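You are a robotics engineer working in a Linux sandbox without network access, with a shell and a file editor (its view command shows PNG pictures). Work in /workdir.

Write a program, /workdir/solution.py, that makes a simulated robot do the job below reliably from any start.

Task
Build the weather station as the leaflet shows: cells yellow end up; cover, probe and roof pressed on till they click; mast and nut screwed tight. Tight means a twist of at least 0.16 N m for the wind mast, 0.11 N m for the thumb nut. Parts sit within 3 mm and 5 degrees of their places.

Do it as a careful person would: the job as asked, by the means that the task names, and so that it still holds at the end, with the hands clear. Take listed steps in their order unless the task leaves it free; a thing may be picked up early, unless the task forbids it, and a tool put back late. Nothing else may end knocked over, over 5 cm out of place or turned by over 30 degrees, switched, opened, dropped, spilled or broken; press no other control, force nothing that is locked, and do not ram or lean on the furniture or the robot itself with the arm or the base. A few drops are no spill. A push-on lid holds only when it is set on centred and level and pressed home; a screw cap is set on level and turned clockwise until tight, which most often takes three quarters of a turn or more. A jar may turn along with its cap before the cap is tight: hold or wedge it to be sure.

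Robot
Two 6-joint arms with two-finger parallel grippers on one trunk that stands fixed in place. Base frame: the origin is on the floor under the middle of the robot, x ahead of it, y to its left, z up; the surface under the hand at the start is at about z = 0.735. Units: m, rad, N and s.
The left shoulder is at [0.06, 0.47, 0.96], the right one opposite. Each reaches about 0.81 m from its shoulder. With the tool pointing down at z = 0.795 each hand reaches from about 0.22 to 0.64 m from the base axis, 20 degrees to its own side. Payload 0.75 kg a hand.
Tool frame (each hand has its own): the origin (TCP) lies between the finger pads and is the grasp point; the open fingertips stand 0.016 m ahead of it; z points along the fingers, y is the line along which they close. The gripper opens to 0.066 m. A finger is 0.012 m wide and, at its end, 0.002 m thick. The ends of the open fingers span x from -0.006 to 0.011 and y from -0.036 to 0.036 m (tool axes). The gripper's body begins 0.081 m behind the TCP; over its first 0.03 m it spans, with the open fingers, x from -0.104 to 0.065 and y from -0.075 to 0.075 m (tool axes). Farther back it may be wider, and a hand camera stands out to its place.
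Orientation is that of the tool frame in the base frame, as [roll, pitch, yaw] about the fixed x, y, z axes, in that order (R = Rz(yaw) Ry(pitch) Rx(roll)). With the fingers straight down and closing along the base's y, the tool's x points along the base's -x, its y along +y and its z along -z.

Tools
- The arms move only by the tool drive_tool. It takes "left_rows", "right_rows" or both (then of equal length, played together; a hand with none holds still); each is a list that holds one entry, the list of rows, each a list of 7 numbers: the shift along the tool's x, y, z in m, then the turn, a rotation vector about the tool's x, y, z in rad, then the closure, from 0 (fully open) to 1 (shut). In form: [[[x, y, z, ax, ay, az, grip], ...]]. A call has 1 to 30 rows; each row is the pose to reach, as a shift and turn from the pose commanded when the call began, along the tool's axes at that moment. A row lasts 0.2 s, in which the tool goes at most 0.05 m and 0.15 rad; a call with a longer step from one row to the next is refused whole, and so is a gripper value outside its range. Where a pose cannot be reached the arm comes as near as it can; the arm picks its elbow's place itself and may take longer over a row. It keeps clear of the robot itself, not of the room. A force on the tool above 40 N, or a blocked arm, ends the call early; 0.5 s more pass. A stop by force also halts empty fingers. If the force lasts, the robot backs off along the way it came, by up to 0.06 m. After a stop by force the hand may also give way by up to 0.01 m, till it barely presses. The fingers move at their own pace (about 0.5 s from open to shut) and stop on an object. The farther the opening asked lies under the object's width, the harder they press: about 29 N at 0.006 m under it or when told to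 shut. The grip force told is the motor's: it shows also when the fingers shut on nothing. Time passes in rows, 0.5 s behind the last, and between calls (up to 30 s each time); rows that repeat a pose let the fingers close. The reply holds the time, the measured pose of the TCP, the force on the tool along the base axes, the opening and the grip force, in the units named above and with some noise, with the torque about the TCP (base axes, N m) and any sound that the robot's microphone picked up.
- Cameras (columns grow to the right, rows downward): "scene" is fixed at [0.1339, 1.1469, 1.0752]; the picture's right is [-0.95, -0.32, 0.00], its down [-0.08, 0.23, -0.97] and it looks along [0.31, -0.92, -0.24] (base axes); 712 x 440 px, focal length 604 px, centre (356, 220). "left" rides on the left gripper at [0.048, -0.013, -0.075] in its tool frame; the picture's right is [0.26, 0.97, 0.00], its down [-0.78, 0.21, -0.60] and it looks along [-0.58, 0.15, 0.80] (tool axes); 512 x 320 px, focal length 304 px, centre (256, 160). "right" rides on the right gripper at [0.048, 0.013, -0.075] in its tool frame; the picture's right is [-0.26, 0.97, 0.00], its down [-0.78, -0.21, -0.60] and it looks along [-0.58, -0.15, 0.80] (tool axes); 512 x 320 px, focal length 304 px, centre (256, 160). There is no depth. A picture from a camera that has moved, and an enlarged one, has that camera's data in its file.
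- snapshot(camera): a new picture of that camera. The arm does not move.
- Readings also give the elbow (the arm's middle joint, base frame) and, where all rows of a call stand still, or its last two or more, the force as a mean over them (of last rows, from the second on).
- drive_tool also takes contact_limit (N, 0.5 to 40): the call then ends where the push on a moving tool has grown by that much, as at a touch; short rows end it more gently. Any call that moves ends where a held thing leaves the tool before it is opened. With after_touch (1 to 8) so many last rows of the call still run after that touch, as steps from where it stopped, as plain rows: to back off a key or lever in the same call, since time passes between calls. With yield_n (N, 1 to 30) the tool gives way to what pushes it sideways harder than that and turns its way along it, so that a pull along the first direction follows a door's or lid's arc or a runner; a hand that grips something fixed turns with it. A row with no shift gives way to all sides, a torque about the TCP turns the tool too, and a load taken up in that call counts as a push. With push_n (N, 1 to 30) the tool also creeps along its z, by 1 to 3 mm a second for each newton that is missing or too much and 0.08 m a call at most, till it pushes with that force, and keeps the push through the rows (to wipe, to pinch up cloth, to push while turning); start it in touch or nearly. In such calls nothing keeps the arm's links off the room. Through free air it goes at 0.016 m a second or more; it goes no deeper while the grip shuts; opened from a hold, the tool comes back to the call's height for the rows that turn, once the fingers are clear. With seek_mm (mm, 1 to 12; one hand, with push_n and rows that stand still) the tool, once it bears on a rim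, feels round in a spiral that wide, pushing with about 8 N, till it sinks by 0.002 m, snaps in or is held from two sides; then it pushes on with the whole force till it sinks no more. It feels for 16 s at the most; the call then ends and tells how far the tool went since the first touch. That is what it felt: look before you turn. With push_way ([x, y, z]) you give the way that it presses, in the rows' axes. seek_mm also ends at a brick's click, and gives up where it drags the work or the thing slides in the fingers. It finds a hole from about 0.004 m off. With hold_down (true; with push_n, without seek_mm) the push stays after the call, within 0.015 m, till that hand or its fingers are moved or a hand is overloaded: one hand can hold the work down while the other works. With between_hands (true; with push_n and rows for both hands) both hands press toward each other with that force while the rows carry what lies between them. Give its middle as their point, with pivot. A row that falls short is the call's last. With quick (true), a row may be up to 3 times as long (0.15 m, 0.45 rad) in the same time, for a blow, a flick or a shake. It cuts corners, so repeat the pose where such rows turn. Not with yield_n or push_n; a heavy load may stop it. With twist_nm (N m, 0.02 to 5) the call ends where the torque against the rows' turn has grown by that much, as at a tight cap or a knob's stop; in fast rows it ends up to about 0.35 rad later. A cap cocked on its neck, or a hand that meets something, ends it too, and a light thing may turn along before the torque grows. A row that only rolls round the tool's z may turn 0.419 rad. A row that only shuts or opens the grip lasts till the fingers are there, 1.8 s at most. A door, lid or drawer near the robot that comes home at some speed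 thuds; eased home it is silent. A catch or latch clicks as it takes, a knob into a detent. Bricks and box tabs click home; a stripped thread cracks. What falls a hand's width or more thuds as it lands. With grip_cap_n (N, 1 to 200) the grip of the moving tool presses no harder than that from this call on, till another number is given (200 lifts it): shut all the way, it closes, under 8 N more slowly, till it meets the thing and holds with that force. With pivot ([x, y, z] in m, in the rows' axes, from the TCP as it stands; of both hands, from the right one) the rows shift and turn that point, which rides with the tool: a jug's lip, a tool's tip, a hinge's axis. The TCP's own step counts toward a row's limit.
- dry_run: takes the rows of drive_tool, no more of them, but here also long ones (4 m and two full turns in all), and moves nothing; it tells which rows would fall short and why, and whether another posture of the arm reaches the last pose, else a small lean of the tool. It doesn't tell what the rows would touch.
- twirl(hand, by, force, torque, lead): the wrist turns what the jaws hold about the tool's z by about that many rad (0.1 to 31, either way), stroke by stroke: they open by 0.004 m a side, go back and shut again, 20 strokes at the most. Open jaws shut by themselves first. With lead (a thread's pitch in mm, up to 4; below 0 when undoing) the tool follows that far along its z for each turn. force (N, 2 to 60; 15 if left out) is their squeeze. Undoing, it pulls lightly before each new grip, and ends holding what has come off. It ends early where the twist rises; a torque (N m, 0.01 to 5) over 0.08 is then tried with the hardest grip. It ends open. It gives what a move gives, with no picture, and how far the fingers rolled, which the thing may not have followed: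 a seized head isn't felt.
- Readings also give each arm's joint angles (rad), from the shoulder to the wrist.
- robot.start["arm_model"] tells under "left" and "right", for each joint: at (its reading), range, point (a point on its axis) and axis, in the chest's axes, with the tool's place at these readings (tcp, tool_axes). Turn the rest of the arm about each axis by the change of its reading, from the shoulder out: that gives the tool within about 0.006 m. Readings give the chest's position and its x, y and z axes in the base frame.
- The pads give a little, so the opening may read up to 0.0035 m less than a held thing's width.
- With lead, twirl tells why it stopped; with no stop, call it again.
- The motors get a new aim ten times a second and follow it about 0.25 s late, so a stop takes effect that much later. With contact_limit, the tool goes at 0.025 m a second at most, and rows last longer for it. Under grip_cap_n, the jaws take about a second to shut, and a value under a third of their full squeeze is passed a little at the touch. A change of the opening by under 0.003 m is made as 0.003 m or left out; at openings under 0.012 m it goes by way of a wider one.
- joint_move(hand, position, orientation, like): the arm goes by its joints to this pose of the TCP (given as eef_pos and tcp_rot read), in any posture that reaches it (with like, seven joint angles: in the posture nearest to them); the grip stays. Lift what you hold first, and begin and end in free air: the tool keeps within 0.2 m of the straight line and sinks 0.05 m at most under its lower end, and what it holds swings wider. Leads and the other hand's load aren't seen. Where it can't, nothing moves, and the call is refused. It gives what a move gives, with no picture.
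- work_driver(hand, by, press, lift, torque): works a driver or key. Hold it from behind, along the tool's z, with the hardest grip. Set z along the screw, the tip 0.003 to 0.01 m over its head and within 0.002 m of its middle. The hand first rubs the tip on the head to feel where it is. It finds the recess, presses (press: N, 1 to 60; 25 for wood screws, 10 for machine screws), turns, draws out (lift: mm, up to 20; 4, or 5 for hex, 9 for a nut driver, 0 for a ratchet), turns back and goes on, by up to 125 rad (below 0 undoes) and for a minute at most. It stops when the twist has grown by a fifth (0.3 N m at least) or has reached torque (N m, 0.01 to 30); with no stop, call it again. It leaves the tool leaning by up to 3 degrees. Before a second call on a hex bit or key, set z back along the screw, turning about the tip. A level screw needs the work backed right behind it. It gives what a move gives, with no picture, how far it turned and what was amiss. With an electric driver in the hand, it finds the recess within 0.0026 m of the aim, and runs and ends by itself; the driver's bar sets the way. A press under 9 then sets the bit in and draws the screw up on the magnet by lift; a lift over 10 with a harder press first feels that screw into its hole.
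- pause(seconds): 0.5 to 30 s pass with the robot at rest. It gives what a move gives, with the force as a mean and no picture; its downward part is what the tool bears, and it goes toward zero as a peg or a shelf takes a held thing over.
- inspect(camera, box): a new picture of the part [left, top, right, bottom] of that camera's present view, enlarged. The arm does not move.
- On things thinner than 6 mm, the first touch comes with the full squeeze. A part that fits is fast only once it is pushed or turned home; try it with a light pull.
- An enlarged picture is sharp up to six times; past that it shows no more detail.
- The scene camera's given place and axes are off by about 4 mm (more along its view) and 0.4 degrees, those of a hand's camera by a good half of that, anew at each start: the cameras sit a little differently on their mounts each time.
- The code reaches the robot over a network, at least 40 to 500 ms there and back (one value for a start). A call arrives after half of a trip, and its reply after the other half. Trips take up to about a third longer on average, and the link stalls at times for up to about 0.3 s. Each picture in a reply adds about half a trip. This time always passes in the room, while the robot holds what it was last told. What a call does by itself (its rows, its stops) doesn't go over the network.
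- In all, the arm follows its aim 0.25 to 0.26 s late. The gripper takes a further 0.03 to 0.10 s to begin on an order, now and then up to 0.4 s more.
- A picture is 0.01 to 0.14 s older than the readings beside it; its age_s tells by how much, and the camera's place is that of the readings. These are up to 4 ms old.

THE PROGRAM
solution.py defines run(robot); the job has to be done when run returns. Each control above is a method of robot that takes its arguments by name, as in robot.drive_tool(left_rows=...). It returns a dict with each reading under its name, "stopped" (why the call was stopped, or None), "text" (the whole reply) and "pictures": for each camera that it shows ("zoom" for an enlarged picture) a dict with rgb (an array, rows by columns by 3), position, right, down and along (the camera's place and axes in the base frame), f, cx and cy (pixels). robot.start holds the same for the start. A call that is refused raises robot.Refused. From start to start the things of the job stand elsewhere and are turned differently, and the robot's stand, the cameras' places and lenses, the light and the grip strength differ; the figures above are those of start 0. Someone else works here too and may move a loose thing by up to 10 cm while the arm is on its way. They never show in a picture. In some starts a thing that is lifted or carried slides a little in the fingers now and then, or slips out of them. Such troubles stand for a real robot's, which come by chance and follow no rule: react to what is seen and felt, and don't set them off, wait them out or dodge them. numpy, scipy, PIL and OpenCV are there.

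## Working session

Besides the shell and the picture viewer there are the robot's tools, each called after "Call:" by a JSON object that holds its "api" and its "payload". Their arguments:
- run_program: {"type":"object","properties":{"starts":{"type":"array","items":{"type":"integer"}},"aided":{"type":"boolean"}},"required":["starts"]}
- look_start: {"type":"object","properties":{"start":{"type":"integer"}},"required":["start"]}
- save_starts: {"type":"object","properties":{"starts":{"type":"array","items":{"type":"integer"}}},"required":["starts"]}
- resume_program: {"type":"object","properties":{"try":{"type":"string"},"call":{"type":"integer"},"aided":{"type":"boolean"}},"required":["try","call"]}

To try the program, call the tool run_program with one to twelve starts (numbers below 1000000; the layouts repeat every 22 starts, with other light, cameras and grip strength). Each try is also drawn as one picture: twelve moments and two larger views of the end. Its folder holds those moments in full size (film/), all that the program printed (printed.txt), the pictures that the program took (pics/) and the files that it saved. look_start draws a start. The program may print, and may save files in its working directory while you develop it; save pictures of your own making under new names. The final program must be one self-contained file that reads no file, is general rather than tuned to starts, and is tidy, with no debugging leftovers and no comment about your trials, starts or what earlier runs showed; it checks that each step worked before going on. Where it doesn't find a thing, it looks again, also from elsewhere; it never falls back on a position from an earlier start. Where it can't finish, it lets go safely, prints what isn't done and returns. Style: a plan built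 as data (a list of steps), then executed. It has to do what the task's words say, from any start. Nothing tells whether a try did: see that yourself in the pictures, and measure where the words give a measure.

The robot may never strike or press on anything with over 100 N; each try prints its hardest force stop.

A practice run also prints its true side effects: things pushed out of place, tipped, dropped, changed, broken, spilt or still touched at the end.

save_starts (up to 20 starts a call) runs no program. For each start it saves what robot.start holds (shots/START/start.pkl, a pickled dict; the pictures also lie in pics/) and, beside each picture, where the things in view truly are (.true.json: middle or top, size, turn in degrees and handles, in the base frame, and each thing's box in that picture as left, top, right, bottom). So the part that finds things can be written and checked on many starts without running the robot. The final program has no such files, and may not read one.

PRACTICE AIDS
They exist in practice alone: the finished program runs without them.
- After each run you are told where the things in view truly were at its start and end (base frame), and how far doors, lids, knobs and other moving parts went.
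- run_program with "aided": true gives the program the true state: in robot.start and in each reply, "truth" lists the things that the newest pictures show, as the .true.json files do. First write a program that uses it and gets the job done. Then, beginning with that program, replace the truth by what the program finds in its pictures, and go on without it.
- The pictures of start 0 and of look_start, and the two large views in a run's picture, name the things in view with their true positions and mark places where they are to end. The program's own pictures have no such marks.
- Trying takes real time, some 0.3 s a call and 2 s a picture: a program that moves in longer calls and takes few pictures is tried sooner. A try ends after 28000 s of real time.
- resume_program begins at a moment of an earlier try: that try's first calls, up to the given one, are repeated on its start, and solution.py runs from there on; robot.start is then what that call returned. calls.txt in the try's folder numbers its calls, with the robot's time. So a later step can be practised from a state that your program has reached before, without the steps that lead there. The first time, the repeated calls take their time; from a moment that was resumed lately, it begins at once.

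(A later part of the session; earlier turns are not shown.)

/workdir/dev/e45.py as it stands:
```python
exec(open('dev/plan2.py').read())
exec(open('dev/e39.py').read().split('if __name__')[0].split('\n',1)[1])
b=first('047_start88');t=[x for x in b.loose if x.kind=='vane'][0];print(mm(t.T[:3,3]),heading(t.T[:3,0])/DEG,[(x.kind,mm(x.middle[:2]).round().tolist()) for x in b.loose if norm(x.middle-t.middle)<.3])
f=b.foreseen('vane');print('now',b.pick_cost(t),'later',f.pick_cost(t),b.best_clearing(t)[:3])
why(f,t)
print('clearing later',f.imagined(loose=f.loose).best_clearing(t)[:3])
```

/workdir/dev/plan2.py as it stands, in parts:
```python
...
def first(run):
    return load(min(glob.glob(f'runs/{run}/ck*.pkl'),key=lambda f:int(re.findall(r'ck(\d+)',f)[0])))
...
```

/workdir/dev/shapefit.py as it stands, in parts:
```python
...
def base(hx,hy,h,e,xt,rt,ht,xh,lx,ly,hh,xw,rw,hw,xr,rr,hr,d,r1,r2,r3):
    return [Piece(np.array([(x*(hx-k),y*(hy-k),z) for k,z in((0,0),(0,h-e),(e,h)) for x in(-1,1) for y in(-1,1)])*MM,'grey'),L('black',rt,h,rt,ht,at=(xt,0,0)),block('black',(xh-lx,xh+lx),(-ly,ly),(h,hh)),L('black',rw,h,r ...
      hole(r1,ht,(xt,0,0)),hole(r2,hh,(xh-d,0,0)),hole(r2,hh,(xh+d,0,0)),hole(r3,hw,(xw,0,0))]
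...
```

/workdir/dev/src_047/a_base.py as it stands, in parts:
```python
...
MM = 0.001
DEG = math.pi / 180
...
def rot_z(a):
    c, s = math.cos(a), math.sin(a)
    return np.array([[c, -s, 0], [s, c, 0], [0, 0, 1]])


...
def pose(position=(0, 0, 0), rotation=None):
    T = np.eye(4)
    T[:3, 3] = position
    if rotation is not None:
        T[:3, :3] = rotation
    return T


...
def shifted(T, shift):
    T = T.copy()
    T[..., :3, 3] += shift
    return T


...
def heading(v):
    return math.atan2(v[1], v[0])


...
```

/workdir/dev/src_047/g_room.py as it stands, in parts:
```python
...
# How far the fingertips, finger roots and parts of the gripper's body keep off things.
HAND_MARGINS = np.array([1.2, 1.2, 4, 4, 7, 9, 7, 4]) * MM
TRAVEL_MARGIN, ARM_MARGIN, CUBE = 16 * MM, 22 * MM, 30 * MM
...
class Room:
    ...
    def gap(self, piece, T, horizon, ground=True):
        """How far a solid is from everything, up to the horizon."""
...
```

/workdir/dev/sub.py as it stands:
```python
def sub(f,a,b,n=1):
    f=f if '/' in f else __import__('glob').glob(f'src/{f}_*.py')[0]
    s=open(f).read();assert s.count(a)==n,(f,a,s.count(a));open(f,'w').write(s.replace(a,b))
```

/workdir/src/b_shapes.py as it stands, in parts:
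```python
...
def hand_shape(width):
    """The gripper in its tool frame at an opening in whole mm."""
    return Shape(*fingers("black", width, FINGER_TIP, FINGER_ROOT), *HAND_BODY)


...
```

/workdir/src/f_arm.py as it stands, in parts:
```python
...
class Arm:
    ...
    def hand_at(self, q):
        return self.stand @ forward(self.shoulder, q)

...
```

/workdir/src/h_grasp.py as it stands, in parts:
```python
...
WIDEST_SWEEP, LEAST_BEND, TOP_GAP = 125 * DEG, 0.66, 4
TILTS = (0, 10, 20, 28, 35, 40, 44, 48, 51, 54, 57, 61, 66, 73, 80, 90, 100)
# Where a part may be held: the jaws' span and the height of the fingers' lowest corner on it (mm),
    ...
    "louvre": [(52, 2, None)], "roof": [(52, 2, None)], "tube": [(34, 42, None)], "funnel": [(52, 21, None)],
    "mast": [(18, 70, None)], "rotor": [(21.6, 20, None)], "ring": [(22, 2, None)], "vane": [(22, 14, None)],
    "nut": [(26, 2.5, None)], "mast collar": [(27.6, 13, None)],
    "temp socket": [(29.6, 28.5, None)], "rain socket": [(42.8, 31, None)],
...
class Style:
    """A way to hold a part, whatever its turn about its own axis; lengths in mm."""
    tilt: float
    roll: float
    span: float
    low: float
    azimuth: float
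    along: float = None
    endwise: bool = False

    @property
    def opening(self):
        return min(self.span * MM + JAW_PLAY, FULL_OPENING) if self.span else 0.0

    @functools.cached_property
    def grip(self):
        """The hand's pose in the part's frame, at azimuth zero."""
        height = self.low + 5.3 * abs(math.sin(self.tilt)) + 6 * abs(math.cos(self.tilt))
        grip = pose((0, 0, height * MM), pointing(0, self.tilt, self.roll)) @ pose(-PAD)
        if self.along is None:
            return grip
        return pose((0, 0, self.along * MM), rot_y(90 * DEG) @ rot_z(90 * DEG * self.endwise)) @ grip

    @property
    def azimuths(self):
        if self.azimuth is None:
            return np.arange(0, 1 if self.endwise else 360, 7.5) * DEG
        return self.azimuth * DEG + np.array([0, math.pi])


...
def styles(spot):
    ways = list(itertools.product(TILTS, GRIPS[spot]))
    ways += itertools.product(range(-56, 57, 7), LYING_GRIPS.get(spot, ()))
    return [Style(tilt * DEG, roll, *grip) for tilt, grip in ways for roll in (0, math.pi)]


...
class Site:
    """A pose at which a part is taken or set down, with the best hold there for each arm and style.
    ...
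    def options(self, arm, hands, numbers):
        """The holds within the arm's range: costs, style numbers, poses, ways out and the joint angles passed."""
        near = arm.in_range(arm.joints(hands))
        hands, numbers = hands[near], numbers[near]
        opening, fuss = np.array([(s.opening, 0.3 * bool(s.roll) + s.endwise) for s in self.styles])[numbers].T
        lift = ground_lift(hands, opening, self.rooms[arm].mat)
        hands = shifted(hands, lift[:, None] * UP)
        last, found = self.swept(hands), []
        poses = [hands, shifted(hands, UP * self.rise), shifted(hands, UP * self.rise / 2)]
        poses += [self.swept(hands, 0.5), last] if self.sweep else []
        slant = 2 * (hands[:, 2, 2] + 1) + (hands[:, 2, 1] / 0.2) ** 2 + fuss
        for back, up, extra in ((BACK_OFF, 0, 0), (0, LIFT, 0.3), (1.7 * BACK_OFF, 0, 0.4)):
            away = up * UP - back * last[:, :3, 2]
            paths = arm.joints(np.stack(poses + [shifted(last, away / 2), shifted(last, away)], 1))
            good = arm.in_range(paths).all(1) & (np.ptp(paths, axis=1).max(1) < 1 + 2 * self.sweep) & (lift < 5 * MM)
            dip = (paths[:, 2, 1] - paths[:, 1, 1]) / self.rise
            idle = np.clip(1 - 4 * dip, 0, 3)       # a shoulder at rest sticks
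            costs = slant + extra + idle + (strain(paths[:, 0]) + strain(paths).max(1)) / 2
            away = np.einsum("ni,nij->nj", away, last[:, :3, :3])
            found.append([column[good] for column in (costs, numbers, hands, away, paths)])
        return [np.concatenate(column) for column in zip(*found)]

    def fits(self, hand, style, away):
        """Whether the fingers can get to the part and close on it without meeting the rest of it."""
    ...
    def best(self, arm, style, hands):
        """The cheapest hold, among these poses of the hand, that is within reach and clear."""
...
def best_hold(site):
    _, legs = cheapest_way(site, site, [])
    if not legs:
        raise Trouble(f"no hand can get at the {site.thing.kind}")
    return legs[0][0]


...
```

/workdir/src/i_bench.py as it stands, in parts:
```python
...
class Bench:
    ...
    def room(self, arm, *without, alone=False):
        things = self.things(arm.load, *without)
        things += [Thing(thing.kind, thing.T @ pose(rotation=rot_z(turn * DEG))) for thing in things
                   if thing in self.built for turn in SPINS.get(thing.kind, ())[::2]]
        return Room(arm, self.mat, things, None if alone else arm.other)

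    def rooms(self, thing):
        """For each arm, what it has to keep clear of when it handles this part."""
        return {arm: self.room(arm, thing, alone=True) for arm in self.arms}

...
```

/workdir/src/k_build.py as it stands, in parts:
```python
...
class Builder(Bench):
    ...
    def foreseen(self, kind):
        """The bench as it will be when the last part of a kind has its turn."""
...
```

```bash
cd /workdir && export OMP_NUM_THREADS=1 OPENBLAS_NUM_THREADS=1 && cat dev/lib.py && time python3 dev/e45.py; sed -n 60,175p src/b_shapes.py
```

```text
import sys,glob,pickle,time;sys.path.insert(0,'dev')
from PIL import ImageDraw
from sheet import *
for f in sorted(glob.glob('src/*.py')):exec(compile(open(f).read(),f,'exec'))
exec(compile(open('dev/harness.py').read(),'harness','exec'))
def draw(v,ths,scene=None,g=.6): return overlay(v,ths,scene or ths,g)
def kind_of(t): return t['name'].split()[-1]
def load(p): return restore(pickle.load(open(p,'rb')),None)
def layout(st):
    b=load('runs/013_start1/ck83.pkl')
    if st in(1,3): return load(f'runs/013_start{st}/ck83.pkl')
    V,m,bs,tr=pickle.load(open(f'dev/v{st}.pkl','rb'));b.mat.T=m;b.base.T=bs
    for f in b.fixtures:f.T=m
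    b.loose=[Thing(k,T) for k,T in pickle.load(open(f'dev/f{st}.pkl','rb'))];return b
def kept(p):
    vs,ts,n=pickle.load(open(p,'rb'));V=[]
    for png,f,c,T,free,g in vs:
        v=View(cv2.imdecode(png,1),f,c,T);v.free=np.unpackbits(free)[:v.free.size].reshape(v.free.shape)>0;v.gain=g;V.append(v)
    S=[Thing(k,T,hand_shape(abs(w)) if k=='hand' else LIMB if k=='limb' else None) for k,T,w in ts];return V,S[:n],S
class A:pass
def stream(p):
    with open(p,'rb') as f:
        while f.peek(1):yield pickle.load(f)
[644.5 -18.6 745.1] 90.31374688282082 [('vane', [644.0, -24.0]), ('mast', [538.0, -74.0]), ('tube', [446.0, 36.0]), ('ring', [539.0, -285.0]), ('nut', [395.0, -59.0]), ('cell', [609.0, 105.0]), ('rotor', [696.0, -267.0])]
now inf later inf (np.float64(inf), [], None)
left in range 0 options 0
right in range 9 options 14
   48 True None 2 -7.7 6 0 4.4 44 True
   51 False None 3 -1.1 7 0 4.6 44 True
   51 True None 2 -15.2 6 0 5.2 44 True
   54 False None 1 -4.8 7 0 5.4 29 True
   57 False None 3 -5.1 7 0 4.6 51 False
   57 True None 3 -29.5 6 0 5.0 51 False
clearing later (np.float64(inf), [], None)
    """A box with round corners from (inset, height) pairs in mm."""
    rings = [circle(corner - inset, z, 16) @ rot_z(11.25 * DEG) for inset, z in profile]
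    return Piece(np.vstack([c + np.sign(c) * [half_x - corner, half_y - corner, 0] for c in rings]) * MM, colour)


def hole(radius, z, at=(0, 0, 0), facing=1):
    return Piece((circle(radius, z, 24) + at) * MM, "shade", facing * UP)


class Shape:
    def __init__(self, *pieces):
        self.pieces = pieces
        self.solids = [p for p in pieces if p.facing is None]
        self.points = np.vstack([p.points for p in self.solids])
        self.middle = (self.points.min(0) + self.points.max(0)) / 2
        self.radius = np.linalg.norm(self.points - self.middle, axis=1).max()
        self.height = self.points[:, 2].max()

    def skin(self):
        return np.vstack([p.skin(3 * MM if p.radius < 0.1 else p.radius / 25) for p in self.solids])

    def distance(self, points):
        """How far points lie outside the shape (rather too little); below zero inside."""
        return np.min([p.distance(points) for p in self.solids], 0)


def rotor_pieces():
    yield from (lathe("black", (10.75, 0), (10.75, 29)), hole(4.1, 29))
    cup = [(13.25 * math.cos(a), 13.25 * math.sin(a) - 1.45) for a in np.radians([0, 20, 40, 60, 78])]
    for A in (rot_z(k * 120 * DEG) for k in range(3)):
        yield block("black", (9, 39), (-1.3, 1.3), (11.3, 15.7), A)
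        yield lathe("black", *cup, at=A @ [50, 0, 13.55], axes=A @ rot_x(90 * DEG), sides=20)


def vane_pieces():
    fin = ((-50.6, 1.9), (-50.6, 11.6), (-68.2, 39.5), (-88, 39.5), (-82, 1.9))
    return (lathe("red", (10.85, 0), (10.85, 23.2)), hole(4.1, 23.2),
            block("red", (-50.6, 42.3), (-2, 2), (2, 7.2)),
            lathe("steel", (2.2, 42.3), (4.5, 46.5), (4.5, 59.4), (0.5, 77.7),
                  at=(0, 0, 4.6), axes=rot_y(90 * DEG), sides=16),
            Piece(np.array([(x, y, z) for x, z in fin for y in (-1, 1)]) * MM, "red"))


# The sockets' places along the base, in mm.
TEMP, HOLDER, WIND, RAIN, CELL_STEP = -110, -35, 35, 110, 9.27

# Each shape stands upright on its origin.
SHAPES = {
    "cell": Shape(lathe("glossy black", (7, 0), (7, 35)), lathe("yellow", (7, 35), (7, 47.6))),
    "cover": Shape(rounded("blue", 23.3, 14, 1.8, (0, 0), (0, 52.7), (1.4, 54.2))),
    "probe": Shape(lathe("red", (6.8, 10), (6.8, 70), (5.3, 72)), lathe("steel", (2.8, 0), (2.8, 10), sides=20)),
    "louvre": Shape(lathe("white", (26.1, 0), (26.1, 8.2), (11.2, 13.1)), hole(7.5, 13.1)),
    "roof": Shape(lathe("blue", (26, 0), (26, 11), (20, 16), (11, 18.3), (2, 19))),
    "tube": Shape(lathe("grey", (17, 0), (17, 70))),
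    "funnel": Shape(lathe("black", (12.2, 0), (12.9, 1), (12.9, 10.7)),
                    lathe("black", (16.9, 10.7), (25.8, 21.5), (25.8, 31.2))),
    "mast": Shape(lathe("black", (13.8, 10), (13.8, 26)), lathe("steel", (9, 26), (9, 98.3)),
                  lathe("steel", (3.9, 98.3), (3.9, 168), (2.7, 170)),
                  lathe("steel", (2.3, 0), (3, 0.8), (3, 10), sides=20)),
    "rotor": Shape(*rotor_pieces()),
    "ring": Shape(lathe("white", (11.1, 0), (11.1, 6.6), (10.6, 7.1)), hole(4.4, 7.1)),
    "vane": Shape(*vane_pieces()),
    "nut": Shape(lathe("blue", (13.1, 0), (13.1, 13.6), (10, 15.8))),
    "base": Shape(rounded("grey", 150, 42.4, 4, (0, 0), (0, 24), (2, 26)),
                  lathe("black", (14.8, 26), (14.8, 37.5), at=(TEMP, 0, 0)), hole(3, 37.5, (TEMP, 0, 0)),
                  block("black", (HOLDER - 19.5, HOLDER + 19.5), (-10.3, 10.3), (26, 60)),
                  hole(7.25, 60, (HOLDER - CELL_STEP, 0, 0)), hole(7.25, 60, (HOLDER + CELL_STEP, 0, 0)),
                  lathe("black", (14.8, 26), (14.8, 37.5), at=(WIND, 0, 0)), hole(3.9, 37.5, (WIND, 0, 0)),
                  lathe("black", (21.4, 26), (21.4, 43.5), at=(RAIN, 0, 0))),
    # The mat and what belongs to it share one origin, under the base's middle.
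    "mat": Shape(block("mat", (-430, 430), (-150, 150), (-9, 0))),
    "rack": Shape(block("wood", (-337, -193), (71, 109), (0, 19))),
    "stand": Shape(block("wood", (208, 242), (-17, 17), (0, 15))),
    "peg": Shape(lathe("wood", (3.5, 0), (3.5, 14), at=(171, 105, 0), sides=8)),
    "leaflet": Shape(loft("white", (-9, (-210, 210), (179, 189)), (252, (-210, 210), (325, 332)))),
}
MAT_THICKNESS = 9 * MM
# Parts that may stand in a holder on the mat: the holder, and the part's place there in mm.
HOMES = {"probe": ("rack", (-215, 90, 6)), "mast": ("stand", (225, 0, 5)), "vane": ("peg", (171, 105, 0))}
HOLDERS = [holder for holder, _ in HOMES.values()]

FINGER_TIP = ((16, (-1.1, 8.8), (0, 1.7)), (-44, (-21.8, 20.6), (5.4, 28.5)))
FINGER_ROOT = ((-41, (-20, 20), (5, 27)), (-48, (-22, 28), (5, 31)), (-56, (-24, 31), (5.5, 34)),
               (-66, (-24, 30), (6, 37)), (-82, (-22, 20), (7, 42)))
HAND_BODY = (block("black", (-20, 22), (-75, 75), (-112, -80)),
             block("black", (-35, 35), (-35, 35), (-235, -105)),
             loft("black", (-85, (-104, -60), (-23, 23)), (-140, (-112, -20), (-23, 23))),
             loft("black", (-70, (40, 66), (-30, 30)), (-100, (20, 66), (-30, 30))))
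LIMB = Shape(block("black", (-36, 36), (-36, 36), (-30, 330)))


def fingers(colour, width, *lofts):
    """Both fingers' pieces at an opening in mm."""
    return [loft(colour, *[(z, xs, [side * (y + width / 2) for y in ys]) for z, xs, ys in layers])
            for layers in lofts for side in (1, -1)]


@functools.cache
def hand_shape(width):
    """The gripper in its tool frame at an opening in whole mm."""
    return Shape(*fingers("black", width, FINGER_TIP, FINGER_ROOT), *HAND_BODY)


class Thing:
    """A shape at a pose T."""

    def __init__(self, kind, T, shape=None):
        self.kind, self.T, self.shape = kind, T, shape or SHAPES[kind]

    @property
    def middle(self):
        return apply(self.T, self.shape.middle)

    def at(self, T):
        return Thing(self.kind, T, self.shape)
real	0m2.029s
user	0m1.791s
sys	0m0.095s
```

View /workdir/start0/pics/000_scene.png

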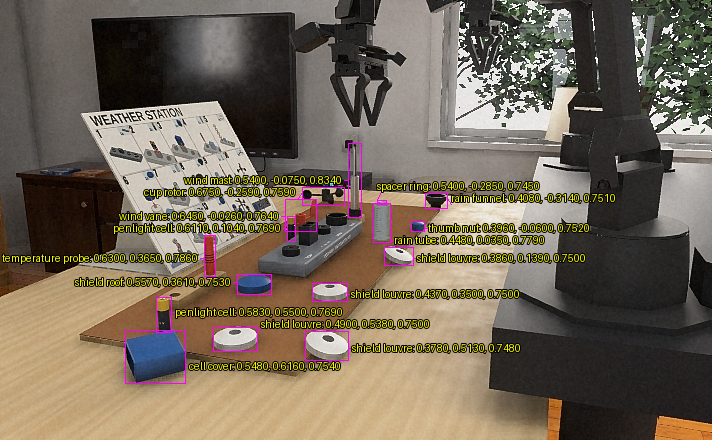

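```bash
cd /workdir && export OMP_NUM_THREADS=1 OPENBLAS_NUM_THREADS=1 && cat > dev/e47.py <<'E'
exec(open('dev/plan2.py').read())
b=first('047_start88');t=[x for x in b.loose if x.kind=='vane'][0];f=b.foreseen('vane')
arm=f.arms[1];room=f.rooms(t)[arm]
s=Site(t,f.rooms(t))
for low in (14,16,18):
  for roll in (0,math.pi):
    for tilt in np.arange(44,62,1.5):
        st=Style(tilt*DEG,roll,22,low,None);s.styles=[st]
        az=np.arange(0,360,2.5)*DEG
        hands=np.array([pose(t.T[:3,3],rot_z(a))@st.grip for a in az])
        c,n,H,aw,P=s.options(arm,hands,np.zeros(len(hands),int));best=[]
        for cc,h,a,p in zip(c,H,aw,P):
            g=[(room.gap(pc,arm.hand_at(q),.05,k>1)-m,k,j) for j,q in enumerate(p) for k,(pc,m) in enumerate(zip(hand_shape(round(st.opening/MM)).solids,HAND_MARGINS))]
            if s.fits(h,st,a):best.append((round(min(g)[0]*1e3,1),*min(g)[1:],round(cc,1),round(heading(h[:3,2])/DEG,1)))
        if best: print(low,bool(roll),tilt,len(best),sorted({x[4] for x in best})[::len({x[4] for x in best})-1 or 1],*max(best))
E
python3 dev/e47.py; grep -n "hold\|shut in\|aside" runs/047_start88/log.txt | tail -12;  grep -n "hold\|shut in\|aside" runs/04[46]_start66/log.txt | tail -8
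```

```text
14 False 51.5 3 [35.0, 40.0] 0.8 7 0 4.4 40.0
14 False 53.0 7 [30.0, 45.0] -1.1 7 0 5.2 37.5
14 False 54.5 7 [27.5, 45.0] -2.9 7 0 5.0 45.0
14 False 56.0 3 [27.5] -5.6 4 4 4.9 27.5
14 False 57.5 2 [27.5] -6.9 7 0 5.3 27.5
14 False 59.0 5 [25.0, 27.5] -8.8 7 0 5.6 27.5
14 False 60.5 6 [25.0, 27.5] -10.7 7 0 5.8 27.5
14 True 50.0 4 [32.5, 42.5] -7.7 6 0 4.7 42.5
14 True 51.5 4 [30.0, 45.0] -11.4 6 0 5.0 42.5
14 True 53.0 7 [27.5, 45.0] -15.1 6 0 5.5 42.5
14 True 54.5 5 [27.5, 45.0] -18.8 6 0 5.6 45.0
14 True 56.0 6 [25.0, 27.5] -23.9 6 0 4.9 25.0
14 True 57.5 5 [25.0, 27.5] -26.2 6 0 5.1 25.0
14 True 59.0 6 [25.0, 27.5] -29.9 6 0 6.1 27.5
14 True 60.5 6 [25.0, 27.5] -33.5 6 0 6.1 27.5
16 False 51.5 5 [32.5, 42.5] 2.4 7 0 4.2 42.5
16 False 53.0 7 [30.0, 45.0] 0.4 7 0 4.7 42.5
16 False 54.5 7 [27.5, 45.0] -1.6 7 0 5.5 42.5
16 False 56.0 7 [25.0, 30.0] -3.5 7 0 5.6 30.0
16 False 57.5 5 [25.0, 27.5] -5.6 4 4 5.2 27.5
16 False 59.0 5 [25.0, 27.5] -7.5 7 0 5.5 27.5
16 False 60.5 6 [25.0, 27.5] -9.3 7 0 5.8 27.5
16 True 50.0 7 [32.5, 45.0] -5.7 6 0 4.4 45.0
16 True 51.5 7 [27.5, 45.0] -9.4 6 0 4.9 42.5
16 True 53.0 9 [27.5, 45.0] -13.1 6 0 5.4 42.5
16 True 54.5 8 [25.0, 45.0] -16.8 6 0 5.5 45.0
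16 True 56.0 6 [25.0, 27.5] -22.8 6 0 4.8 25.0
16 True 57.5 6 [25.0, 27.5] -24.7 6 0 5.0 25.0
16 True 59.0 6 [25.0, 27.5] -27.9 6 0 5.2 25.0
16 True 60.5 6 [25.0, 27.5] -31.5 6 0 6.1 27.5
18 False 50.0 6 [35.0, 40.0] 5.4 7 0 3.9 40.0
18 False 51.5 9 [30.0, 45.0] 3.9 7 0 4.0 45.0
18 False 53.0 13 [27.5, 47.5] 2.0 7 0 4.3 45.0
18 False 54.5 13 [25.0, 47.5] 0.4 7 0 4.5 47.5
18 False 56.0 11 [25.0, 47.5] -1.6 7 0 4.9 47.5
18 False 57.5 5 [25.0, 27.5] -5.6 4 4 5.1 27.5
18 False 59.0 8 [22.5, 27.5] -5.8 7 0 5.5 27.5
18 False 60.5 9 [22.5, 27.5] -8.0 7 0 5.7 27.5
18 True 48.5 6 [32.5, 42.5] -4.8 6 0 4.5 42.5
18 True 50.0 10 [30.0, 45.0] -3.7 6 0 4.3 45.0
18 True 51.5 12 [27.5, 47.5] -7.4 6 0 4.8 42.5
18 True 53.0 15 [25.0, 47.5] -11.1 6 0 5.3 42.5
18 True 54.5 8 [25.0, 45.0] -14.8 6 0 5.4 45.0
18 True 56.0 6 [25.0, 27.5] -22.1 6 0 4.7 25.0
18 True 57.5 9 [22.5, 27.5] -22.2 6 0 4.5 22.5
18 True 59.0 9 [22.5, 27.5] -25.9 6 0 5.1 25.0
18 True 60.5 9 [22.5, 27.5] -29.5 6 0 6.0 27.5
190:hold left 28.00 Style(tilt=0.4886921905584123, roll=0, span=52, low=2, azimuth=None, along=None, endwise=False) 1.27 direct
220:hold left 10.00 Style(tilt=0.17453292519943295, roll=0, span=52, low=2, azimuth=None, along=None, endwise=False) 0.06 direct
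252:hold left 20.00 Style(tilt=0.3490658503988659, roll=3.141592653589793, span=52, low=2, azimuth=None, along=None, endwise=False) 1.08 direct
281:hold left 0.00 Style(tilt=0.0, roll=0, span=52, low=2, azimuth=None, along=None, endwise=False) 0.04 direct
330:hold left 20.00 Style(tilt=0.3490658503988659, roll=0, span=34, low=42, azimuth=None, along=None, endwise=False) 0.19 direct
359:hold right 40.00 Style(tilt=0.6981317007977318, roll=0, span=52, low=21, azimuth=None, along=None, endwise=False) 0.51 direct
388:hold left 42.00 Style(tilt=0.7330382858376184, roll=0, span=18, low=-6, azimuth=None, along=80, endwise=False) 1.42 direct
469:hold right 61.00 Style(tilt=1.064650843716541, roll=0, span=21.6, low=20, azimuth=None, along=None, endwise=False) 1.36 direct
513:hold right 61.00 Style(tilt=1.064650843716541, roll=0, span=22, low=2, azimuth=None, along=None, endwise=False) 1.52 direct
552:hold right 51.00 Style(tilt=0.8901179185171081, roll=0, span=22, low=14, azimuth=None, along=None, endwise=False) 5.82 [0.31 0.08 0.74]
567:hold left 28.00 Style(tilt=0.4886921905584123, roll=0, span=22, low=14, azimuth=None, along=None, endwise=False) 0.26 direct
601:hold left 28.00 Style(tilt=0.4886921905584123, roll=0, span=26, low=2.5, azimuth=None, along=None, endwise=False) 0.50 direct
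344:hold right 40.00 Style(tilt=0.6981317007977318, roll=0, span=52, low=21, azimuth=None, along=None, endwise=False) 0.51 direct
366:hold left 28.00 Style(tilt=0.4886921905584123, roll=0, span=52, low=21, azimuth=None, along=None, endwise=False) 0.34 direct
393:hold left 49.00 Style(tilt=0.8552113334772214, roll=0, span=18, low=-6, azimuth=None, along=80, endwise=False) 1.57 direct
490:hold right 61.00 Style(tilt=1.064650843716541, roll=0, span=21.6, low=20, azimuth=None, along=None, endwise=False) 1.35 direct
524:hold right 61.00 Style(tilt=1.064650843716541, roll=0, span=22, low=2, azimuth=None, along=None, endwise=False) 1.31 direct
556:hold right 51.00 Style(tilt=0.8901179185171081, roll=0, span=22, low=14, azimuth=None, along=None, endwise=False) 5.02 [0.31 0.08 0.74]
570:hold left 28.00 Style(tilt=0.4886921905584123, roll=0, span=22, low=14, azimuth=None, along=None, endwise=False) 0.26 direct
603:hold left 28.00 Style(tilt=0.4886921905584123, roll=0, span=26, low=2.5, azimuth=None, along=None, endwise=False) 0.47 direct
```

```bash
cd /workdir && cat src/i_bench.py; sed -n 1,140p src/f_arm.py
```

```text
# --------------------------------------------------------- knowing the bench

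# Poses of a hand for the survey: x, y to its own side, z, azimuth, tilt, roll.
SURVEY = [(.25, .48, 1.05, 15, -18, 0), (.34, .42, 1.07, 60, -8, 0), (.37, .52, 1.07, 0, 0, 0),
          (.50, .44, 1.05, 65, 0, 0), (.50, .52, 1.05, 0, 5, 0), (.55, .58, 1.02, 0, 0, 85),
          (.55, .42, 1.03, 0, 15, 45), (.44, .36, 1.07, -30, 15, 0), (.38, .46, 1.03, -90, 0, 0),
          (.25, .30, 1.05, 10, -20, 0), (.25, .06, 1.04, 0, -16, 0), (.36, .20, 1.08, 0, 0, -45),
          (.48, .22, 1.05, -25, 10, 0), (.54, .24, 1.01, -60, 25, -30), (.50, .12, 1.03, -10, 28, 0),
          (.44, .10, 1.08, 20, 20, 30), (.36, .06, 1.05, 0, 0, 0), (.42, .00, 1.02, -45, 25, -45),
          (.40, .22, 1.00, -80, 20, -50), (.50, .34, 1.00, 0, 0, 100)]
PARKED, JITTER = (.25, .45, 1.08, 0, 0, 0), np.array([0.03, 0.03, 0.005, 15, 4, 15])
# The turns that these may take on the mast, so that only their hubs are sure to stay as they were seen.
SPINS = {"rotor": range(0, 120, 12), "vane": range(0, 360, 12)}
HUBS = {kind: Shape(*SHAPES[kind].pieces[:2]) for kind in SPINS}
# Neighbourhoods in which a part may be set down to be taken anew, and how: tip about x and y, number of yaws.
STAGING = [(0.36, 0.0), (0.40, 0.20), (0.40, -0.20), (0.42, 0.42), (0.42, -0.42)]
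STAGE_RESTS = {kind: [(0, 0, 1)] for kind in RESTS} | {
    "cell": [(0, 0, 1), (0, 90, 12)], "cover": [(0, 0, 9), (90, 0, 12), (0, 90, 12)], "probe": [(0, 90, 12)],
    "tube": [(0, 0, 1), (0, 90, 12)], "funnel": [(0, 0, 1), (0, 59, 12)], "mast": [(0, 94, 12)],
    "nut": [(0, 0, 1), (0, 90, 12)]}


def posture(arm, x, y, z, azimuth, tilt, roll):
    R = pointing(arm.side * azimuth * DEG, tilt * DEG, arm.side * roll * DEG)
    return arm.joints(pose((x, arm.side * y, z), R))


class Subject:
    """A ball that a camera is to show, and the points in it that count: those of a part, and any others."""

    def __init__(self, thing, middle, radius, *others):
        skin = thing.shape.skin
        self.middle, self.radius = middle, radius
        self.points = np.vstack([apply(thing.T, skin[::max(1, len(skin) // 40)]), *others])
        self.box = Thing("box", pose(middle), Shape(block("black", *[(-radius / MM, radius / MM)] * 3)))
        self.bad_backgrounds = SHAPES["leaflet"].solids if thing.shape.solids[0].colour == "white" else []

    def lost(self, eye, scene):
        """The share of the points that are hidden from here, or do not stand out."""
        seen = np.ones(len(self.points), bool)
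        for piece, T in in_line(np.array(eye), self.box, scene):
            origin, local = apply(inv(T), eye), apply(inv(T), self.points)
            beyond = math.inf if piece in self.bad_backgrounds else 0.98
            seen &= (piece.entry(origin, local - origin) >= beyond) | (piece.distance(local) < MM)
        return 1 - seen.mean()


class Bench:
    """The two arms, and what is known of the things before them."""

    def __init__(self, robot):
        self.arms = [Arm(robot, name) for name in HANDS]
        self.arms[0].other, self.arms[1].other = self.arms[::-1]
        self.chance, self.surveyed = np.random.default_rng(0), False
        self.mat = self.base = None
        self.fixtures, self.loose, self.built = [], [], []

    def things(self, *without):
        return [thing for thing in [self.base] + self.fixtures + self.built + self.loose if thing not in without]

    def scene(self, viewer):
        """All that may show in a picture of this arm's camera, but for its own fingers."""
        return self.things() + viewer.other.body()

    def room(self, arm, *without, alone=False):
        things = self.things(arm.load, *without)
        things += [Thing(thing.kind, thing.T @ pose(rotation=rot_z(turn * DEG))) for thing in things
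                   if thing in self.built for turn in SPINS.get(thing.kind, ())[::2]]
        return Room(arm, self.mat, things, None if alone else arm.other)

    def rooms(self, thing):
        """For each arm, what it has to keep clear of when it handles this part."""
        return {arm: self.room(arm, thing, alone=True) for arm in self.arms}

    def pick_cost(self, thing):
        site = Site(thing, self.rooms(thing))
        return cheapest_way(site, site, [])[0] / 2

    def imagined(self, **changes):
        """A copy of the bench with some of its things changed."""
        bench = copy.copy(self)
        vars(bench).update(changes)
        return bench

    # Moving about

    def try_going(self, arm, q):
        """Takes an arm round all that is known to these joint angles; tells whether there was a way."""
        path = self.room(arm).route(q, self.chance) if self.base else [q]
        if path:
            arm.follow([via for via in path for _ in range(2)], 0.7 if arm.load else 1.0)
        return bool(path)

    def go(self, arm, q):
        if not (self.try_going(arm, q) or self.park(arm.other) and self.try_going(arm, q)):
            raise Trouble(f"the {arm.name} arm finds no free way")

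    def park(self, arm):
        """Takes an empty hand out of the way; tells whether it is there."""
        q = posture(arm, *PARKED)
        parked = not arm.load and (np.abs(arm.q - q).max() < 0.1 or self.try_going(arm, q))
        if parked and arm.drift > MOST_DRIFT:
            arm.rebase()
        return parked

    # Looking

    def survey(self):
        """Each hand in turn takes pictures of its half of the table, from other places each time."""
        views = []
        for arm in self.arms:
            self.park(arm.other)
            self.park(arm)
            arm.open_to(FULL_OPENING)
            for place in np.array(SURVEY):
                q = posture(arm, *place + self.chance.uniform(-1, 1, 6) * JITTER * self.surveyed)
                if self.try_going(arm, q if arm.in_range(q) else posture(arm, *place)):
                    views.append(arm.look())
        self.surveyed = True
        return views

    def get_bearings(self, views):
        """Calibrates the arms, so that the mat comes out level and at its known height."""
        for arm in self.arms:
            own = [view for view in views if view.arm is arm]
            seat_camera(arm, own)
            arm.gain[:] = balance(own)
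            for view in own:
                arm.finish(view)
        tracks = find_tracks(views)
        calibrate(self.arms, views, tracks)
        mat = find_mat(views)
        levelling = turned(np.eye(4), swing(mat.T[:3, 2], UP), mat.T[:3, 3])
        calibrate(self.arms, views, tracks, shifted(levelling, UP * (TABLE_HEIGHT + MAT_THICKNESS - mat.T[2, 3])))

    def find_station(self, views):
        """Finds the mat and the base."""
        mat = find_mat(views)
        base = find_base(views, mat, [thing.at(inv(self.base.T) @ thing.T) for thing in self.built])
        self.mat, self.base = mat, self.base or base
        self.fixtures = [Thing(kind, mat.T) for kind in HOLDERS] + [find_leaflet(views, mat)]
        self.move_station(base.T)

    def move_station(self, T):
        """Notes the base's new pose; what has been built goes with it."""
        motion = T @ inv(self.base.T)
        for thing in [self.base] + self.built:
            thing.T = motion @ thing.T

    def take_stock(self, wanted):
        """Finds the loose parts, given as a count by kind; if any is missing, it looks a second time."""
        views = self.survey()
        if self.base is None:
            self.get_bearings(views)
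        self.find_station(views)
        self.loose = search(wanted, views, self.mat, self.things(*self.loose)) if wanted else []
        missing = wanted - collections.Counter(thing.kind for thing in self.loose)
        if missing:
            self.loose += search(missing, views + self.survey(), self.mat, self.things())
        note("stock", len(self.loose), dict(missing), [(t.kind, round(t.rating, 2)) for t in self.loose if t.rating < 0.5])

    def viewpoints(self, arm, subject, elevation, side):
        """Joint angles from which the camera sees a subject, the best first.

        The best are near and at about this elevation; if a level direction is given, they look along or against it.
        """
        lost, queue = functools.cache(functools.partial(subject.lost, scene=self.scene(arm))), []
        distances = np.repeat(0.165 + subject.radius + np.array([0, 0.05, 0.11, 0.18, 0.26]), 3)
        rolls, rises = itertools.cycle((0, -0.6, 0.6)), np.array([14, 22, 31, 41, 52, 64, 80]) * DEG
        mounts = np.array([pose((0, 0, -distance), rot_z(roll)) for distance, roll in zip(distances, rolls)])
        for azimuth, rise in itertools.product(np.arange(0, 360, 12) * DEG, rises):
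            axes = rot_z(azimuth) @ rot_y(math.pi / 2 + rise) @ rot_z(-math.pi / 2)
            cameras = pose(subject.middle, axes) @ mounts
            qs = arm.joints(cameras @ inv(arm.true_mount))
            costs = 4 * distances + 0.4 * strain(qs) + 0.12 * np.abs(qs - arm.q).max(1) + 4 * (rise - elevation) ** 2
            costs += self.chance.normal(0, 0.08) - (0 if side is None else 4 * min(abs(side @ axes[:, 2]), 0.8))
            queue += [(costs[k], tuple(cameras[k, :3, 3]), tuple(qs[k])) for k in np.flatnonzero(arm.in_range(qs))]
        heapq.heapify(queue)
        while queue:
            cost, eye, q = heapq.heappop(queue)
            if eye:
                heapq.heappush(queue, (cost + 5 * lost(eye), (), q))
            else:
                yield np.array(q)

    def go_to_see(self, arm, subject, elevation, side=None):
        """Takes the camera to the best free viewpoint; returns the level direction across its line of sight."""
        if arm.width < FULL_OPENING - 4 * MM:
            arm.open_to(FULL_OPENING)
        room = self.room(arm)
        free = (q for q in self.viewpoints(arm, subject, elevation, side)
                if room.spare(q, FULL_OPENING, 20 * MM) >= 20 * MM)
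        for q in itertools.islice(free, 4):
            if self.try_going(arm, q):
                return unit(np.cross(subject.middle - (arm.hand @ arm.true_mount)[:3, 3], UP))
        raise Trouble(f"the {arm.name} camera finds no place to look from")

    def views_of(self, arm, subject, elevation, side=None):
        """Two enlarged pictures of a subject, from different sides."""
        views = []
        for _ in range(2):
            side = self.go_to_see(arm, subject, elevation, side)
            views.append(arm.look(subject.middle, subject.radius))
        return views

    # Places to set things down

    def stages(self, thing, rooms, *planned, rests=None):
        """Sites on free ground at which this part would rest, clear of the planned things too."""
        others = [t for t in self.things(thing) + list(planned) if t.kind != "leaflet"]
        tree = cKDTree(np.vstack([apply(t.T, t.shape.skin)[:, :2] for t in others]))
        grid = np.array(list(itertools.product(np.arange(0.30, 0.56, 0.01), np.arange(-0.55, 0.56, 0.01))))
        local = apply(inv(self.mat.T), np.c_[grid, np.zeros(len(grid))])
        inside = (self.mat.shape.points[:, :2].max(0) - np.abs(local[:, :2])).min(1)
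        free = tree.query(grid)[0] - thing.shape.radius
        usable = (free > 12 * MM) & (np.abs(inside) > min(thing.shape.radius, 45 * MM) + 10 * MM)
        sites = []
        for zone in STAGING:
            worth = np.where(usable, np.minimum(free, 0.07) - 0.25 * np.linalg.norm(grid - zone, axis=1), -1)
            k = np.argmax(worth)
            place = np.r_[grid[k], self.mat.T[2, 3] - (MAT_THICKNESS if inside[k] < 0 else 0)]
            for about_x, about_y, steps in (rests or STAGE_RESTS[thing.kind]) if usable[k] else ():
                for yaw in np.arange(steps) * 2 * math.pi / steps:
                    R = rot_z(yaw) @ rot_y(about_y * DEG) @ rot_x(about_x * DEG)
                    sites.append(Site(thing.at(resting(thing.kind, R, place)), rooms, spins=True))
        return sites


# ---------------------------------------------------------------------- arms

ROW_SHIFT, ROW_TURN, MOST_ROWS = 0.045, 0.14, 30
MOST_DRIFT = 25                                     # calls, after which the commanded pose is no longer known well
STIFFNESS = np.array([45, 240, 200, 22, 37, 15])    # of the joints, in N m per rad
SPRING, STRIDE_PUSH = 400, 1.5                      # a hand's upward give in N per m, and the push of a blocked step
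CLICKS = ("snap", "click")
SWOOP, LEAST_TURN = 12 * MM, np.array([0.005, 0.012, 0.010, 0.008, 0.008, 0.008])


def limb(start, end):
    return Thing("limb", pose(start, rot(swing(UP, unit(end - start)))), LIMB)


def cut_short(reply):
    return reply["stopped"] or "out of reach" in reply["text"]


class Arm:
    """One arm with its hand, its camera and the part that it holds."""

    def __init__(self, robot, name):
        start = robot.start
        self.robot, self.name, self.side = robot, name, 1 if name == "left" else -1
        self.shoulder = np.add(start["arm_model"][name]["point"][1], start["chest position"])
        self.adopt(np.zeros(17))
        self.closure, self.clicked, self.other = 0.0, False, None
        self.load = self.grip = self.engaged = None     # the held part, its pose in the hand, and the Hold in use
        self.take(start)
        self.aim, self.bias, self.drift = self.read, np.zeros(6), math.inf
        picture = start["pictures"][name]
        self.mount = self.given_mount = inv(self.read) @ camera_pose(picture)
        self.lens, self.frame = picture["f"], np.array(np.shape(picture["rgb"])[1::-1])
        self.gain = np.ones(3, np.float32)

    def adopt(self, errors):
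        """Takes on a calibration: joint offsets, the camera's shift and turn, and the stand's shift and tilt."""
        self.errors, self.stand = errors, self.stand_at(errors)

    def stand_at(self, errors):
        return shifted(turned(np.eye(4), np.r_[errors[15:], 0], self.shoulder - PEDESTAL * UP), errors[12:15])

    def take(self, reply):
        rotation = Rotation.from_euler("xyz", reply[f"{self.name}_tcp_rot"]).as_matrix()
        self.read, self.width = pose(reply[f"{self.name}_eef_pos"], rotation), reply[f"{self.name}_width"]
        self.force, self.torque = np.array(reply[f"{self.name}_ft_force"]), np.array(reply[f"{self.name}_torque"])
        self.clicked |= any(word in line for line in reply["text"].splitlines() if "heard" in line for word in CLICKS)
        if self.load:
            self.load.T = self.hand @ self.grip

    @property
    def q(self):
        return self.motors(self.read) + self.errors[:6]

    @property
    def hand(self):
        return self.hand_at(self.q)

    def hand_at(self, q):
        return self.stand @ forward(self.shoulder, q)

    def joints(self, T):
        """The true joint angles for one true pose of the hand, or an array of them."""
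        return inverse(self.shoulder, inv(self.stand) @ T)

    def motors(self, T):
        """The joint angles that go with a pose as the robot reads it or is told it."""
        return inverse(self.shoulder, T)

    def hold(self, thing):
        """Notes that the hand holds this thing where it now is, or nothing."""
        self.load, self.grip = thing, thing and inv(self.hand) @ thing.T

    def centre_load(self):
        """Notes that the held part sits midway between the pads."""
        self.grip[1, 3] -= apply(self.grip, apply(self.engaged.style.grip, PAD) * UP)[1]

    def body(self):
        elbow, wrist, _ = arm_points(self.shoulder, self.q)
        hand = Thing("hand", self.hand, hand_shape(round(self.width / MM)))
        return [hand, limb(elbow, wrist), limb(self.shoulder, elbow)]

    def in_range(self, q):
        return np.minimum(joint_margin(q), joint_margin(q - self.errors[:6]) + 0.05) > 0

    # Moving

    def play(self, aims):
        """Sends commanded poses as rows; returns the last reply."""
        for first in range(0, len(aims), MOST_ROWS):
            batch = aims[first:first + MOST_ROWS]
            steps = np.round([difference(np.eye(4), inv(self.aim) @ T) for T in batch], 4)
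            rows = [step + [self.closure] for step in steps.tolist()]
            reply = self.robot.drive_tool(**{f"{self.name}_rows": [rows]})
            self.take(reply)
            self.other.take(reply)
            self.aim = self.aim @ pose(steps[-1, :3], rot(steps[-1, 3:]))
            self.drift += 1
            if cut_short(reply):
                self.aim, self.drift = self.read, math.inf
                break
        return reply

    def slack(self, q):
        """Each joint's usual sag, and half of its backlash."""
        reach = norm((forward(self.shoulder, q)[:3, 3] - self.shoulder)[:2])
        return np.array([0, 0.01 - 0.052 * reach, -0.010, 0, 0, 0]), np.array([0.003, 0.026 * reach, 0.005, 0, 0, 0])

    def rows_for(self, path, pace):
        """Commanded poses that lead through joint waypoints, and the way that each joint last turns."""
        here, commands = self.q, [self.motors(self.aim)]
        lead = commands[0] - here
        for a, b in zip([here] + path, path):
            way = np.sign(b - a) * (np.abs(b - a) > 0.001)
            for q in (a, b):
                sag, backlash = self.slack(q)
                lead = np.where(way, sag + way * backlash + self.bias - self.errors[:6], lead)
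                if q is b or np.abs(q + lead - commands[-1]).max() > 0.006:
                    commands.append(q + lead)
        aims = []
        for a, b in zip(commands, commands[1:]):
            for count in itertools.count(1):
                poses = [forward(self.shoulder, q) for q in np.linspace(a, b, count + 1)]
                steps = np.array([difference(A, B) for A, B in zip(poses, poses[1:])]).reshape(-1, 2, 3)
                if (np.linalg.norm(steps, axis=2) < pace * np.array([ROW_SHIFT, ROW_TURN])).all():
                    break
            aims += poses[1:]
        return aims, way

    def follow(self, path, pace=1.0, free=True):
        """Moves through joint waypoints.  In free air, what is missed teaches the arm its slack."""
        aims, way = self.rows_for(path, pace)
        reply = self.play(aims + aims[-1:])
        if cut_short(reply):
            raise Trouble(f"the {self.name} arm fell short: {reply['stopped'] or 'out of reach'}")
        if free:
            miss = np.clip(path[-1] - self.q, -0.02, 0.02) * np.abs(way)
            self.bias = np.clip(self.bias + miss * [0.6, 0.6, 0.5, 0.4, 0.4, 0.4], -0.035, 0.035)
```

```bash
cd /workdir && export OMP_NUM_THREADS=1 OPENBLAS_NUM_THREADS=1 && cat > /tmp/p.py <<'E'
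exec(open('dev/sub.py').read())
sub('h','44, 48, 51, 54, 57,','44, 48, 50, 52, 54, 57,')
sub('h','''"ring": [(22, 2, None)], "vane": [(22, 14, None)],
    "nut": [(26, 2.5, None)], "mast collar": [(27.6, 13, None)],''','''"ring": [(22, 2, None)],
    "vane": [(22, 14, None), (22, 17, None)], "nut": [(26, 2.5, None)], "mast collar": [(27.6, 13, None)],''')
sub('h','''        opening, fuss = np.array([(s.opening, 0.3 * bool(s.roll) + s.endwise) for s in self.styles])[numbers].T
''','''        opening, fuss, low = np.array([(s.opening, s.fuss, s.low) for s in self.styles])[numbers].T
        fuss += 0.3 * np.maximum(low - self.styles[0].low, 0)       # a shallow grip is less sure
''')
sub('h','''    @functools.cached_property
    def grip(self):''','''    @property
    def fuss(self):
        return 0.3 * bool(self.roll) + self.endwise

    @functools.cached_property
    def grip(self):''')
sub('g','[1.2, 1.2, 4, 4, 7, 9, 7, 4]','[1.2, 1.2, 4, 4, 7, 9, 7, 3]')
E
python3 /tmp/p.py; cat > dev/e48.py <<'E'
exec(open('dev/plan2.py').read())
note=lambda *a:None
b=first('047_start88');t=[x for x in b.loose if x.kind=='vane'][0];p=b.base.T[:3,3].copy()
for x in(-4,-2,0,2,4,6,8):
    row=[]
    for y in(-4,-2,0,2,4):
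        d=p+np.array([x,y,0])*MM-b.base.T[:3,3]
        for u in [b.base,b.mat]+b.fixtures+b.loose:u.T=shifted(u.T,d)
        f=b.foreseen('vane')
        try: h=best_hold(Site(t,f.rooms(t)));row.append(f'{h.cost:.1f} t{h.style.tilt/DEG:.0f} l{h.style.low}')
        except Trouble: row.append('    inf    ')
    print(x,' | '.join(row),flush=True)
E
python3 dev/e48.py; grep -n "joint_margin" -A6 src/a_base.py | head -30; grep -n "JOINT_LOW" src/a_base.py; ls runs | tr '\n' ' ' | tail -c 900
```

```text
-4 4.4 t48 l17 | 4.5 t48 l14 | 4.5 t48 l14 | 4.5 t48 l14 | 4.8 t48 l17
-2 4.4 t48 l14 | 4.5 t48 l14 | 4.8 t48 l17 | 5.9 t48 l17 | 6.3 t50 l17
0 4.5 t48 l14 | 4.8 t48 l17 | 5.9 t48 l17 | 6.3 t50 l17 | 6.7 t50 l17
2 4.8 t48 l17 | 5.9 t48 l17 | 6.3 t50 l17 | 6.7 t50 l17 | 8.6 t52 l17
4 6.2 t50 l17 | 6.7 t50 l17 | 7.9 t52 l17 | 8.6 t52 l17 |     inf    
6 6.7 t50 l17 | 7.8 t52 l17 | 8.6 t52 l17 |     inf     |     inf    
8 8.6 t52 l17 |     inf     |     inf     |     inf     |     inf    
171:def joint_margin(q):
172-    return np.minimum(q - JOINT_LOW, JOINT_HIGH - q).min(-1)
173-
174-
175-def camera_pose(picture):
176-    axes = np.array([picture["right"], picture["down"], picture["along"]], float).T
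177-    u, _, vt = np.linalg.svd(axes)
136:JOINT_LOW = np.array([-1.75, -1.2, 0.30, -2.3, 0.20, -2.95])
172:    return np.minimum(q - JOINT_LOW, JOINT_HIGH - q).min(-1)
040_start12 040_start15 040_start16 040_start2 040_start5 040_start8 040_start9 041_start27 041_start28 041_start29 041_start30 041_start32 041_start33 042_start34 042_start35 042_start36 042_start37 042_start38 042_start39 042_start40 042_start41 043_start48 043_start49 043_start52 043_start53 043_start56 043_start57 043_start58 043_start59 043_start60 043_start61 043_start62 043_start63 044_start66 044_start67 044_start68 044_start69 044_start72 044_start73 044_start75 044_start78 044_start81 044_start82 044_start83 044_start84 045_start0 045_start1 045_start2 045_start66 045_start67 045_start75 046_start100 046_start105 046_start106 046_start70 046_start71 046_start74 046_start76 046_start77 046_start79 046_start80 046_start85 046_start97 047_start101 047_start102 047_start103 047_start104 047_start88 047_start89 047_start90 047_start91 047_start94 047_start95 047_start96 047_start98 
```

```bash
cd /workdir && export OMP_NUM_THREADS=1 OPENBLAS_NUM_THREADS=1 && (python3 dev/sim.py 0 0 047_start88 044_start66 044_start67 044_start68 044_start69 046_start70 046_start71 044_start72 044_start73 046_start74 044_start75 > /tmp/s1.txt 2>&1 & python3 dev/sim.py 0 0 046_start76 046_start77 044_start78 046_start79 046_start80 044_start81 044_start82 044_start83 044_start84 046_start85 > /tmp/s2.txt 2>&1; wait); cut -c1-260 /tmp/s1.txt /tmp/s2.txt
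```

```text
047_start88 [0.54 0.15] ok 50s worst 6.2 vane | >vane[0.3  0.08]L0
044_start66 [0.54 0.15] ok 48s worst 4.8 vane | >vane[0.3  0.08]L0
044_start67 [0.54 0.1 ] ok 34s worst 1.3 nut | >cover[0.34 0.31]L90 | >ring[0.36 0.  ]L0
044_start68 [0.54 0.11] ok 32s worst 1.7 roof | >cover[0.5  0.48]L90
044_start69 [0.54 0.05] ok 36s worst 1.3 vane | >cover[0.47 0.34]L90
046_start70 [0.54 0.05] ok 39s worst 1.7 cover | shut in vane inf 3.3 [] temp socket | swing | shut in vane inf 1.7 [] None | aside vane | >vane[0.3  0.15]L0 | swing
046_start71 [ 0.54 -0.05] ok 23s worst 1.7 vane | shut in vane inf 1.7 [] None | aside vane | >vane[ 0.3  -0.01]L0 | >cover[0.42 0.43]L90
044_start72 [0.54 0.05] ok 28s worst 1.6 cover | >cover[0.5  0.41]L90
044_start73 [0.53 0.06] ok 32s worst 1.2 vane | 
046_start74 [0.54 0.05] ok 39s worst 2.6 vane | shut in vane inf 4.4 [] temp socket | swing | shut in vane inf 2.6 [] None | aside vane | >vane[0.3  0.04]L0 | swing
044_start75 [0.54 0.1 ] ok 45s worst 2.2 louvre | shut in louvre inf 4.0 [] temp socket | swing | shut in louvre inf 2.2 [] None | aside louvre | >louvre[0.3 0.2]L0 | swing | >cover[ 0.33 -0.01]L90
046_start76 [0.54 0.05] ok 52s worst 1.9 louvre | shut in louvre inf 1.9 [] None | aside louvre | >louvre[0.49 0.4 ]L0 | >cover[0.3  0.12]L90
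046_start77 [0.59 0.05] ok 19s worst 2.3 cover | >cover[0.41 0.53]L90
044_start78 [0.55 0.05] ok 41s worst 1.3 vane | shut in cover inf 7.3 ['probe'] None | aside probe | >probe[0.35 0.52]L90 | >cover[0.34 0.25]L90
046_start79 [0.54 0.1 ] ok 34s worst 2.4 vane | 
Traceback (most recent call last):
  File "/workdir/dev/sim.py", line 43, in <module>
    else: b.do(step,i==k and mover(rng,step))
          ~~~~^^^^^^^^^^^^^^^^^^^^^^^^^^^^^^^
  File "/workdir/dev/sim.py", line 20, in do
    s.fetch(step);t=s.cur;t.T=s.seat(step);t.shape=HUBS.get(t.kind,t.shape);s.loose.remove(t);s.built.append(t)
    ~~~~~~~^^^^^^
  File "src/k_build.py", line 254, in fetch
    thing = min(candidates, key=lambda thing: max(self.pick_cost(thing), AWKWARD) + norm(self.offset(step, thing)))
ValueError: min() iterable argument is empty
```

```bash
cd /workdir && export OMP_NUM_THREADS=1 OPENBLAS_NUM_THREADS=1 && grep -n "stock" runs/046_start80/log.txt runs/047_start102/log.txt | head; (python3 dev/sim.py 0 0 047_start102 044_start81 044_start82 > /tmp/s1.txt 2>&1 & python3 dev/sim.py 0 0  044_start83 044_start84 046_start85 > /tmp/s2.txt 2>&1; wait); cut -c1-260 /tmp/s1.txt /tmp/s2.txt; rm -rf dev/src_048; cp -r src dev/src_048; python3 dev/build.py final; python3 dev/lint.py; awk 'length>120' solution.py; wc -l solution.py; cat dev/t_full.py; cat dev/build.py
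```

```text
runs/046_start80/log.txt:3:stock 15 {'cell': 1} [('cell', np.float64(0.44))]
runs/046_start80/log.txt:4:== checkpoint 172 stock real=404 cpu=39 sim=278
runs/046_start80/log.txt:63:stock 14 {'cell': 1} []
runs/046_start80/log.txt:64:== checkpoint 433 stock real=893 cpu=80 sim=801
runs/046_start80/log.txt:81:stock 14 {} []
runs/046_start80/log.txt:82:== checkpoint 546 stock real=1094 cpu=108 sim=1028
runs/046_start80/log.txt:94:stock 14 {'cell': 1} []
runs/046_start80/log.txt:95:== checkpoint 735 stock real=1375 cpu=135 sim=1371
runs/046_start80/log.txt:112:stock 14 {} [('rotor', np.float64(0.49))]
runs/046_start80/log.txt:113:== checkpoint 846 stock real=1555 cpu=159 sim=1582
047_start102 [ 0.54 -0.05] ok 18s worst 2.4 cover | >cover[0.42 0.43]L90
044_start81 [0.59 0.05] ok 17s worst 1.6 louvre | 
044_start82 [0.59 0.  ] ok 26s worst 2.2 cover | >cover[0.38 0.2 ]L90
044_start83 [0.55 0.05] ok 36s worst 1.5 vane | 
044_start84 [0.54 0.05] ok 32s worst 3.4 cell | >cover[0.3  0.11]L90
046_start85 [0.53 0.05] ok 38s worst 1.4 nut | 
2541 lines
unused ['_', 'run']
unused methods []
unknown attrs []
2541 solution.py
def run(robot): drive(robot,PLAN)
# usage: build.py tail.py [checkpoint.pkl]   |  build.py final
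import sys,glob,base64,zlib
s=''.join(open(f).read() for f in sorted(glob.glob('src/*.py')))
if sys.argv[1]!='final':
    ck=base64.b64encode(zlib.compress(open(sys.argv[2],'rb').read())).decode() if len(sys.argv)>2 else ''
    s+=open('dev/harness.py').read()+open('dev/x_common.py').read()+f'CK={ck!r}\n'+open(sys.argv[1]).read()
else: s=''.join(l for l in s.splitlines(True) if not l.strip().startswith(('note(','keep(')) and not l.rstrip().endswith('# dev'))
compile(s,'solution.py','exec');open('solution.py','w').write(s);print(len(s.splitlines()),'lines')
```

```bash
cd /workdir && python3 dev/build.py dev/t_full.py
```

```text
2693 lines
```

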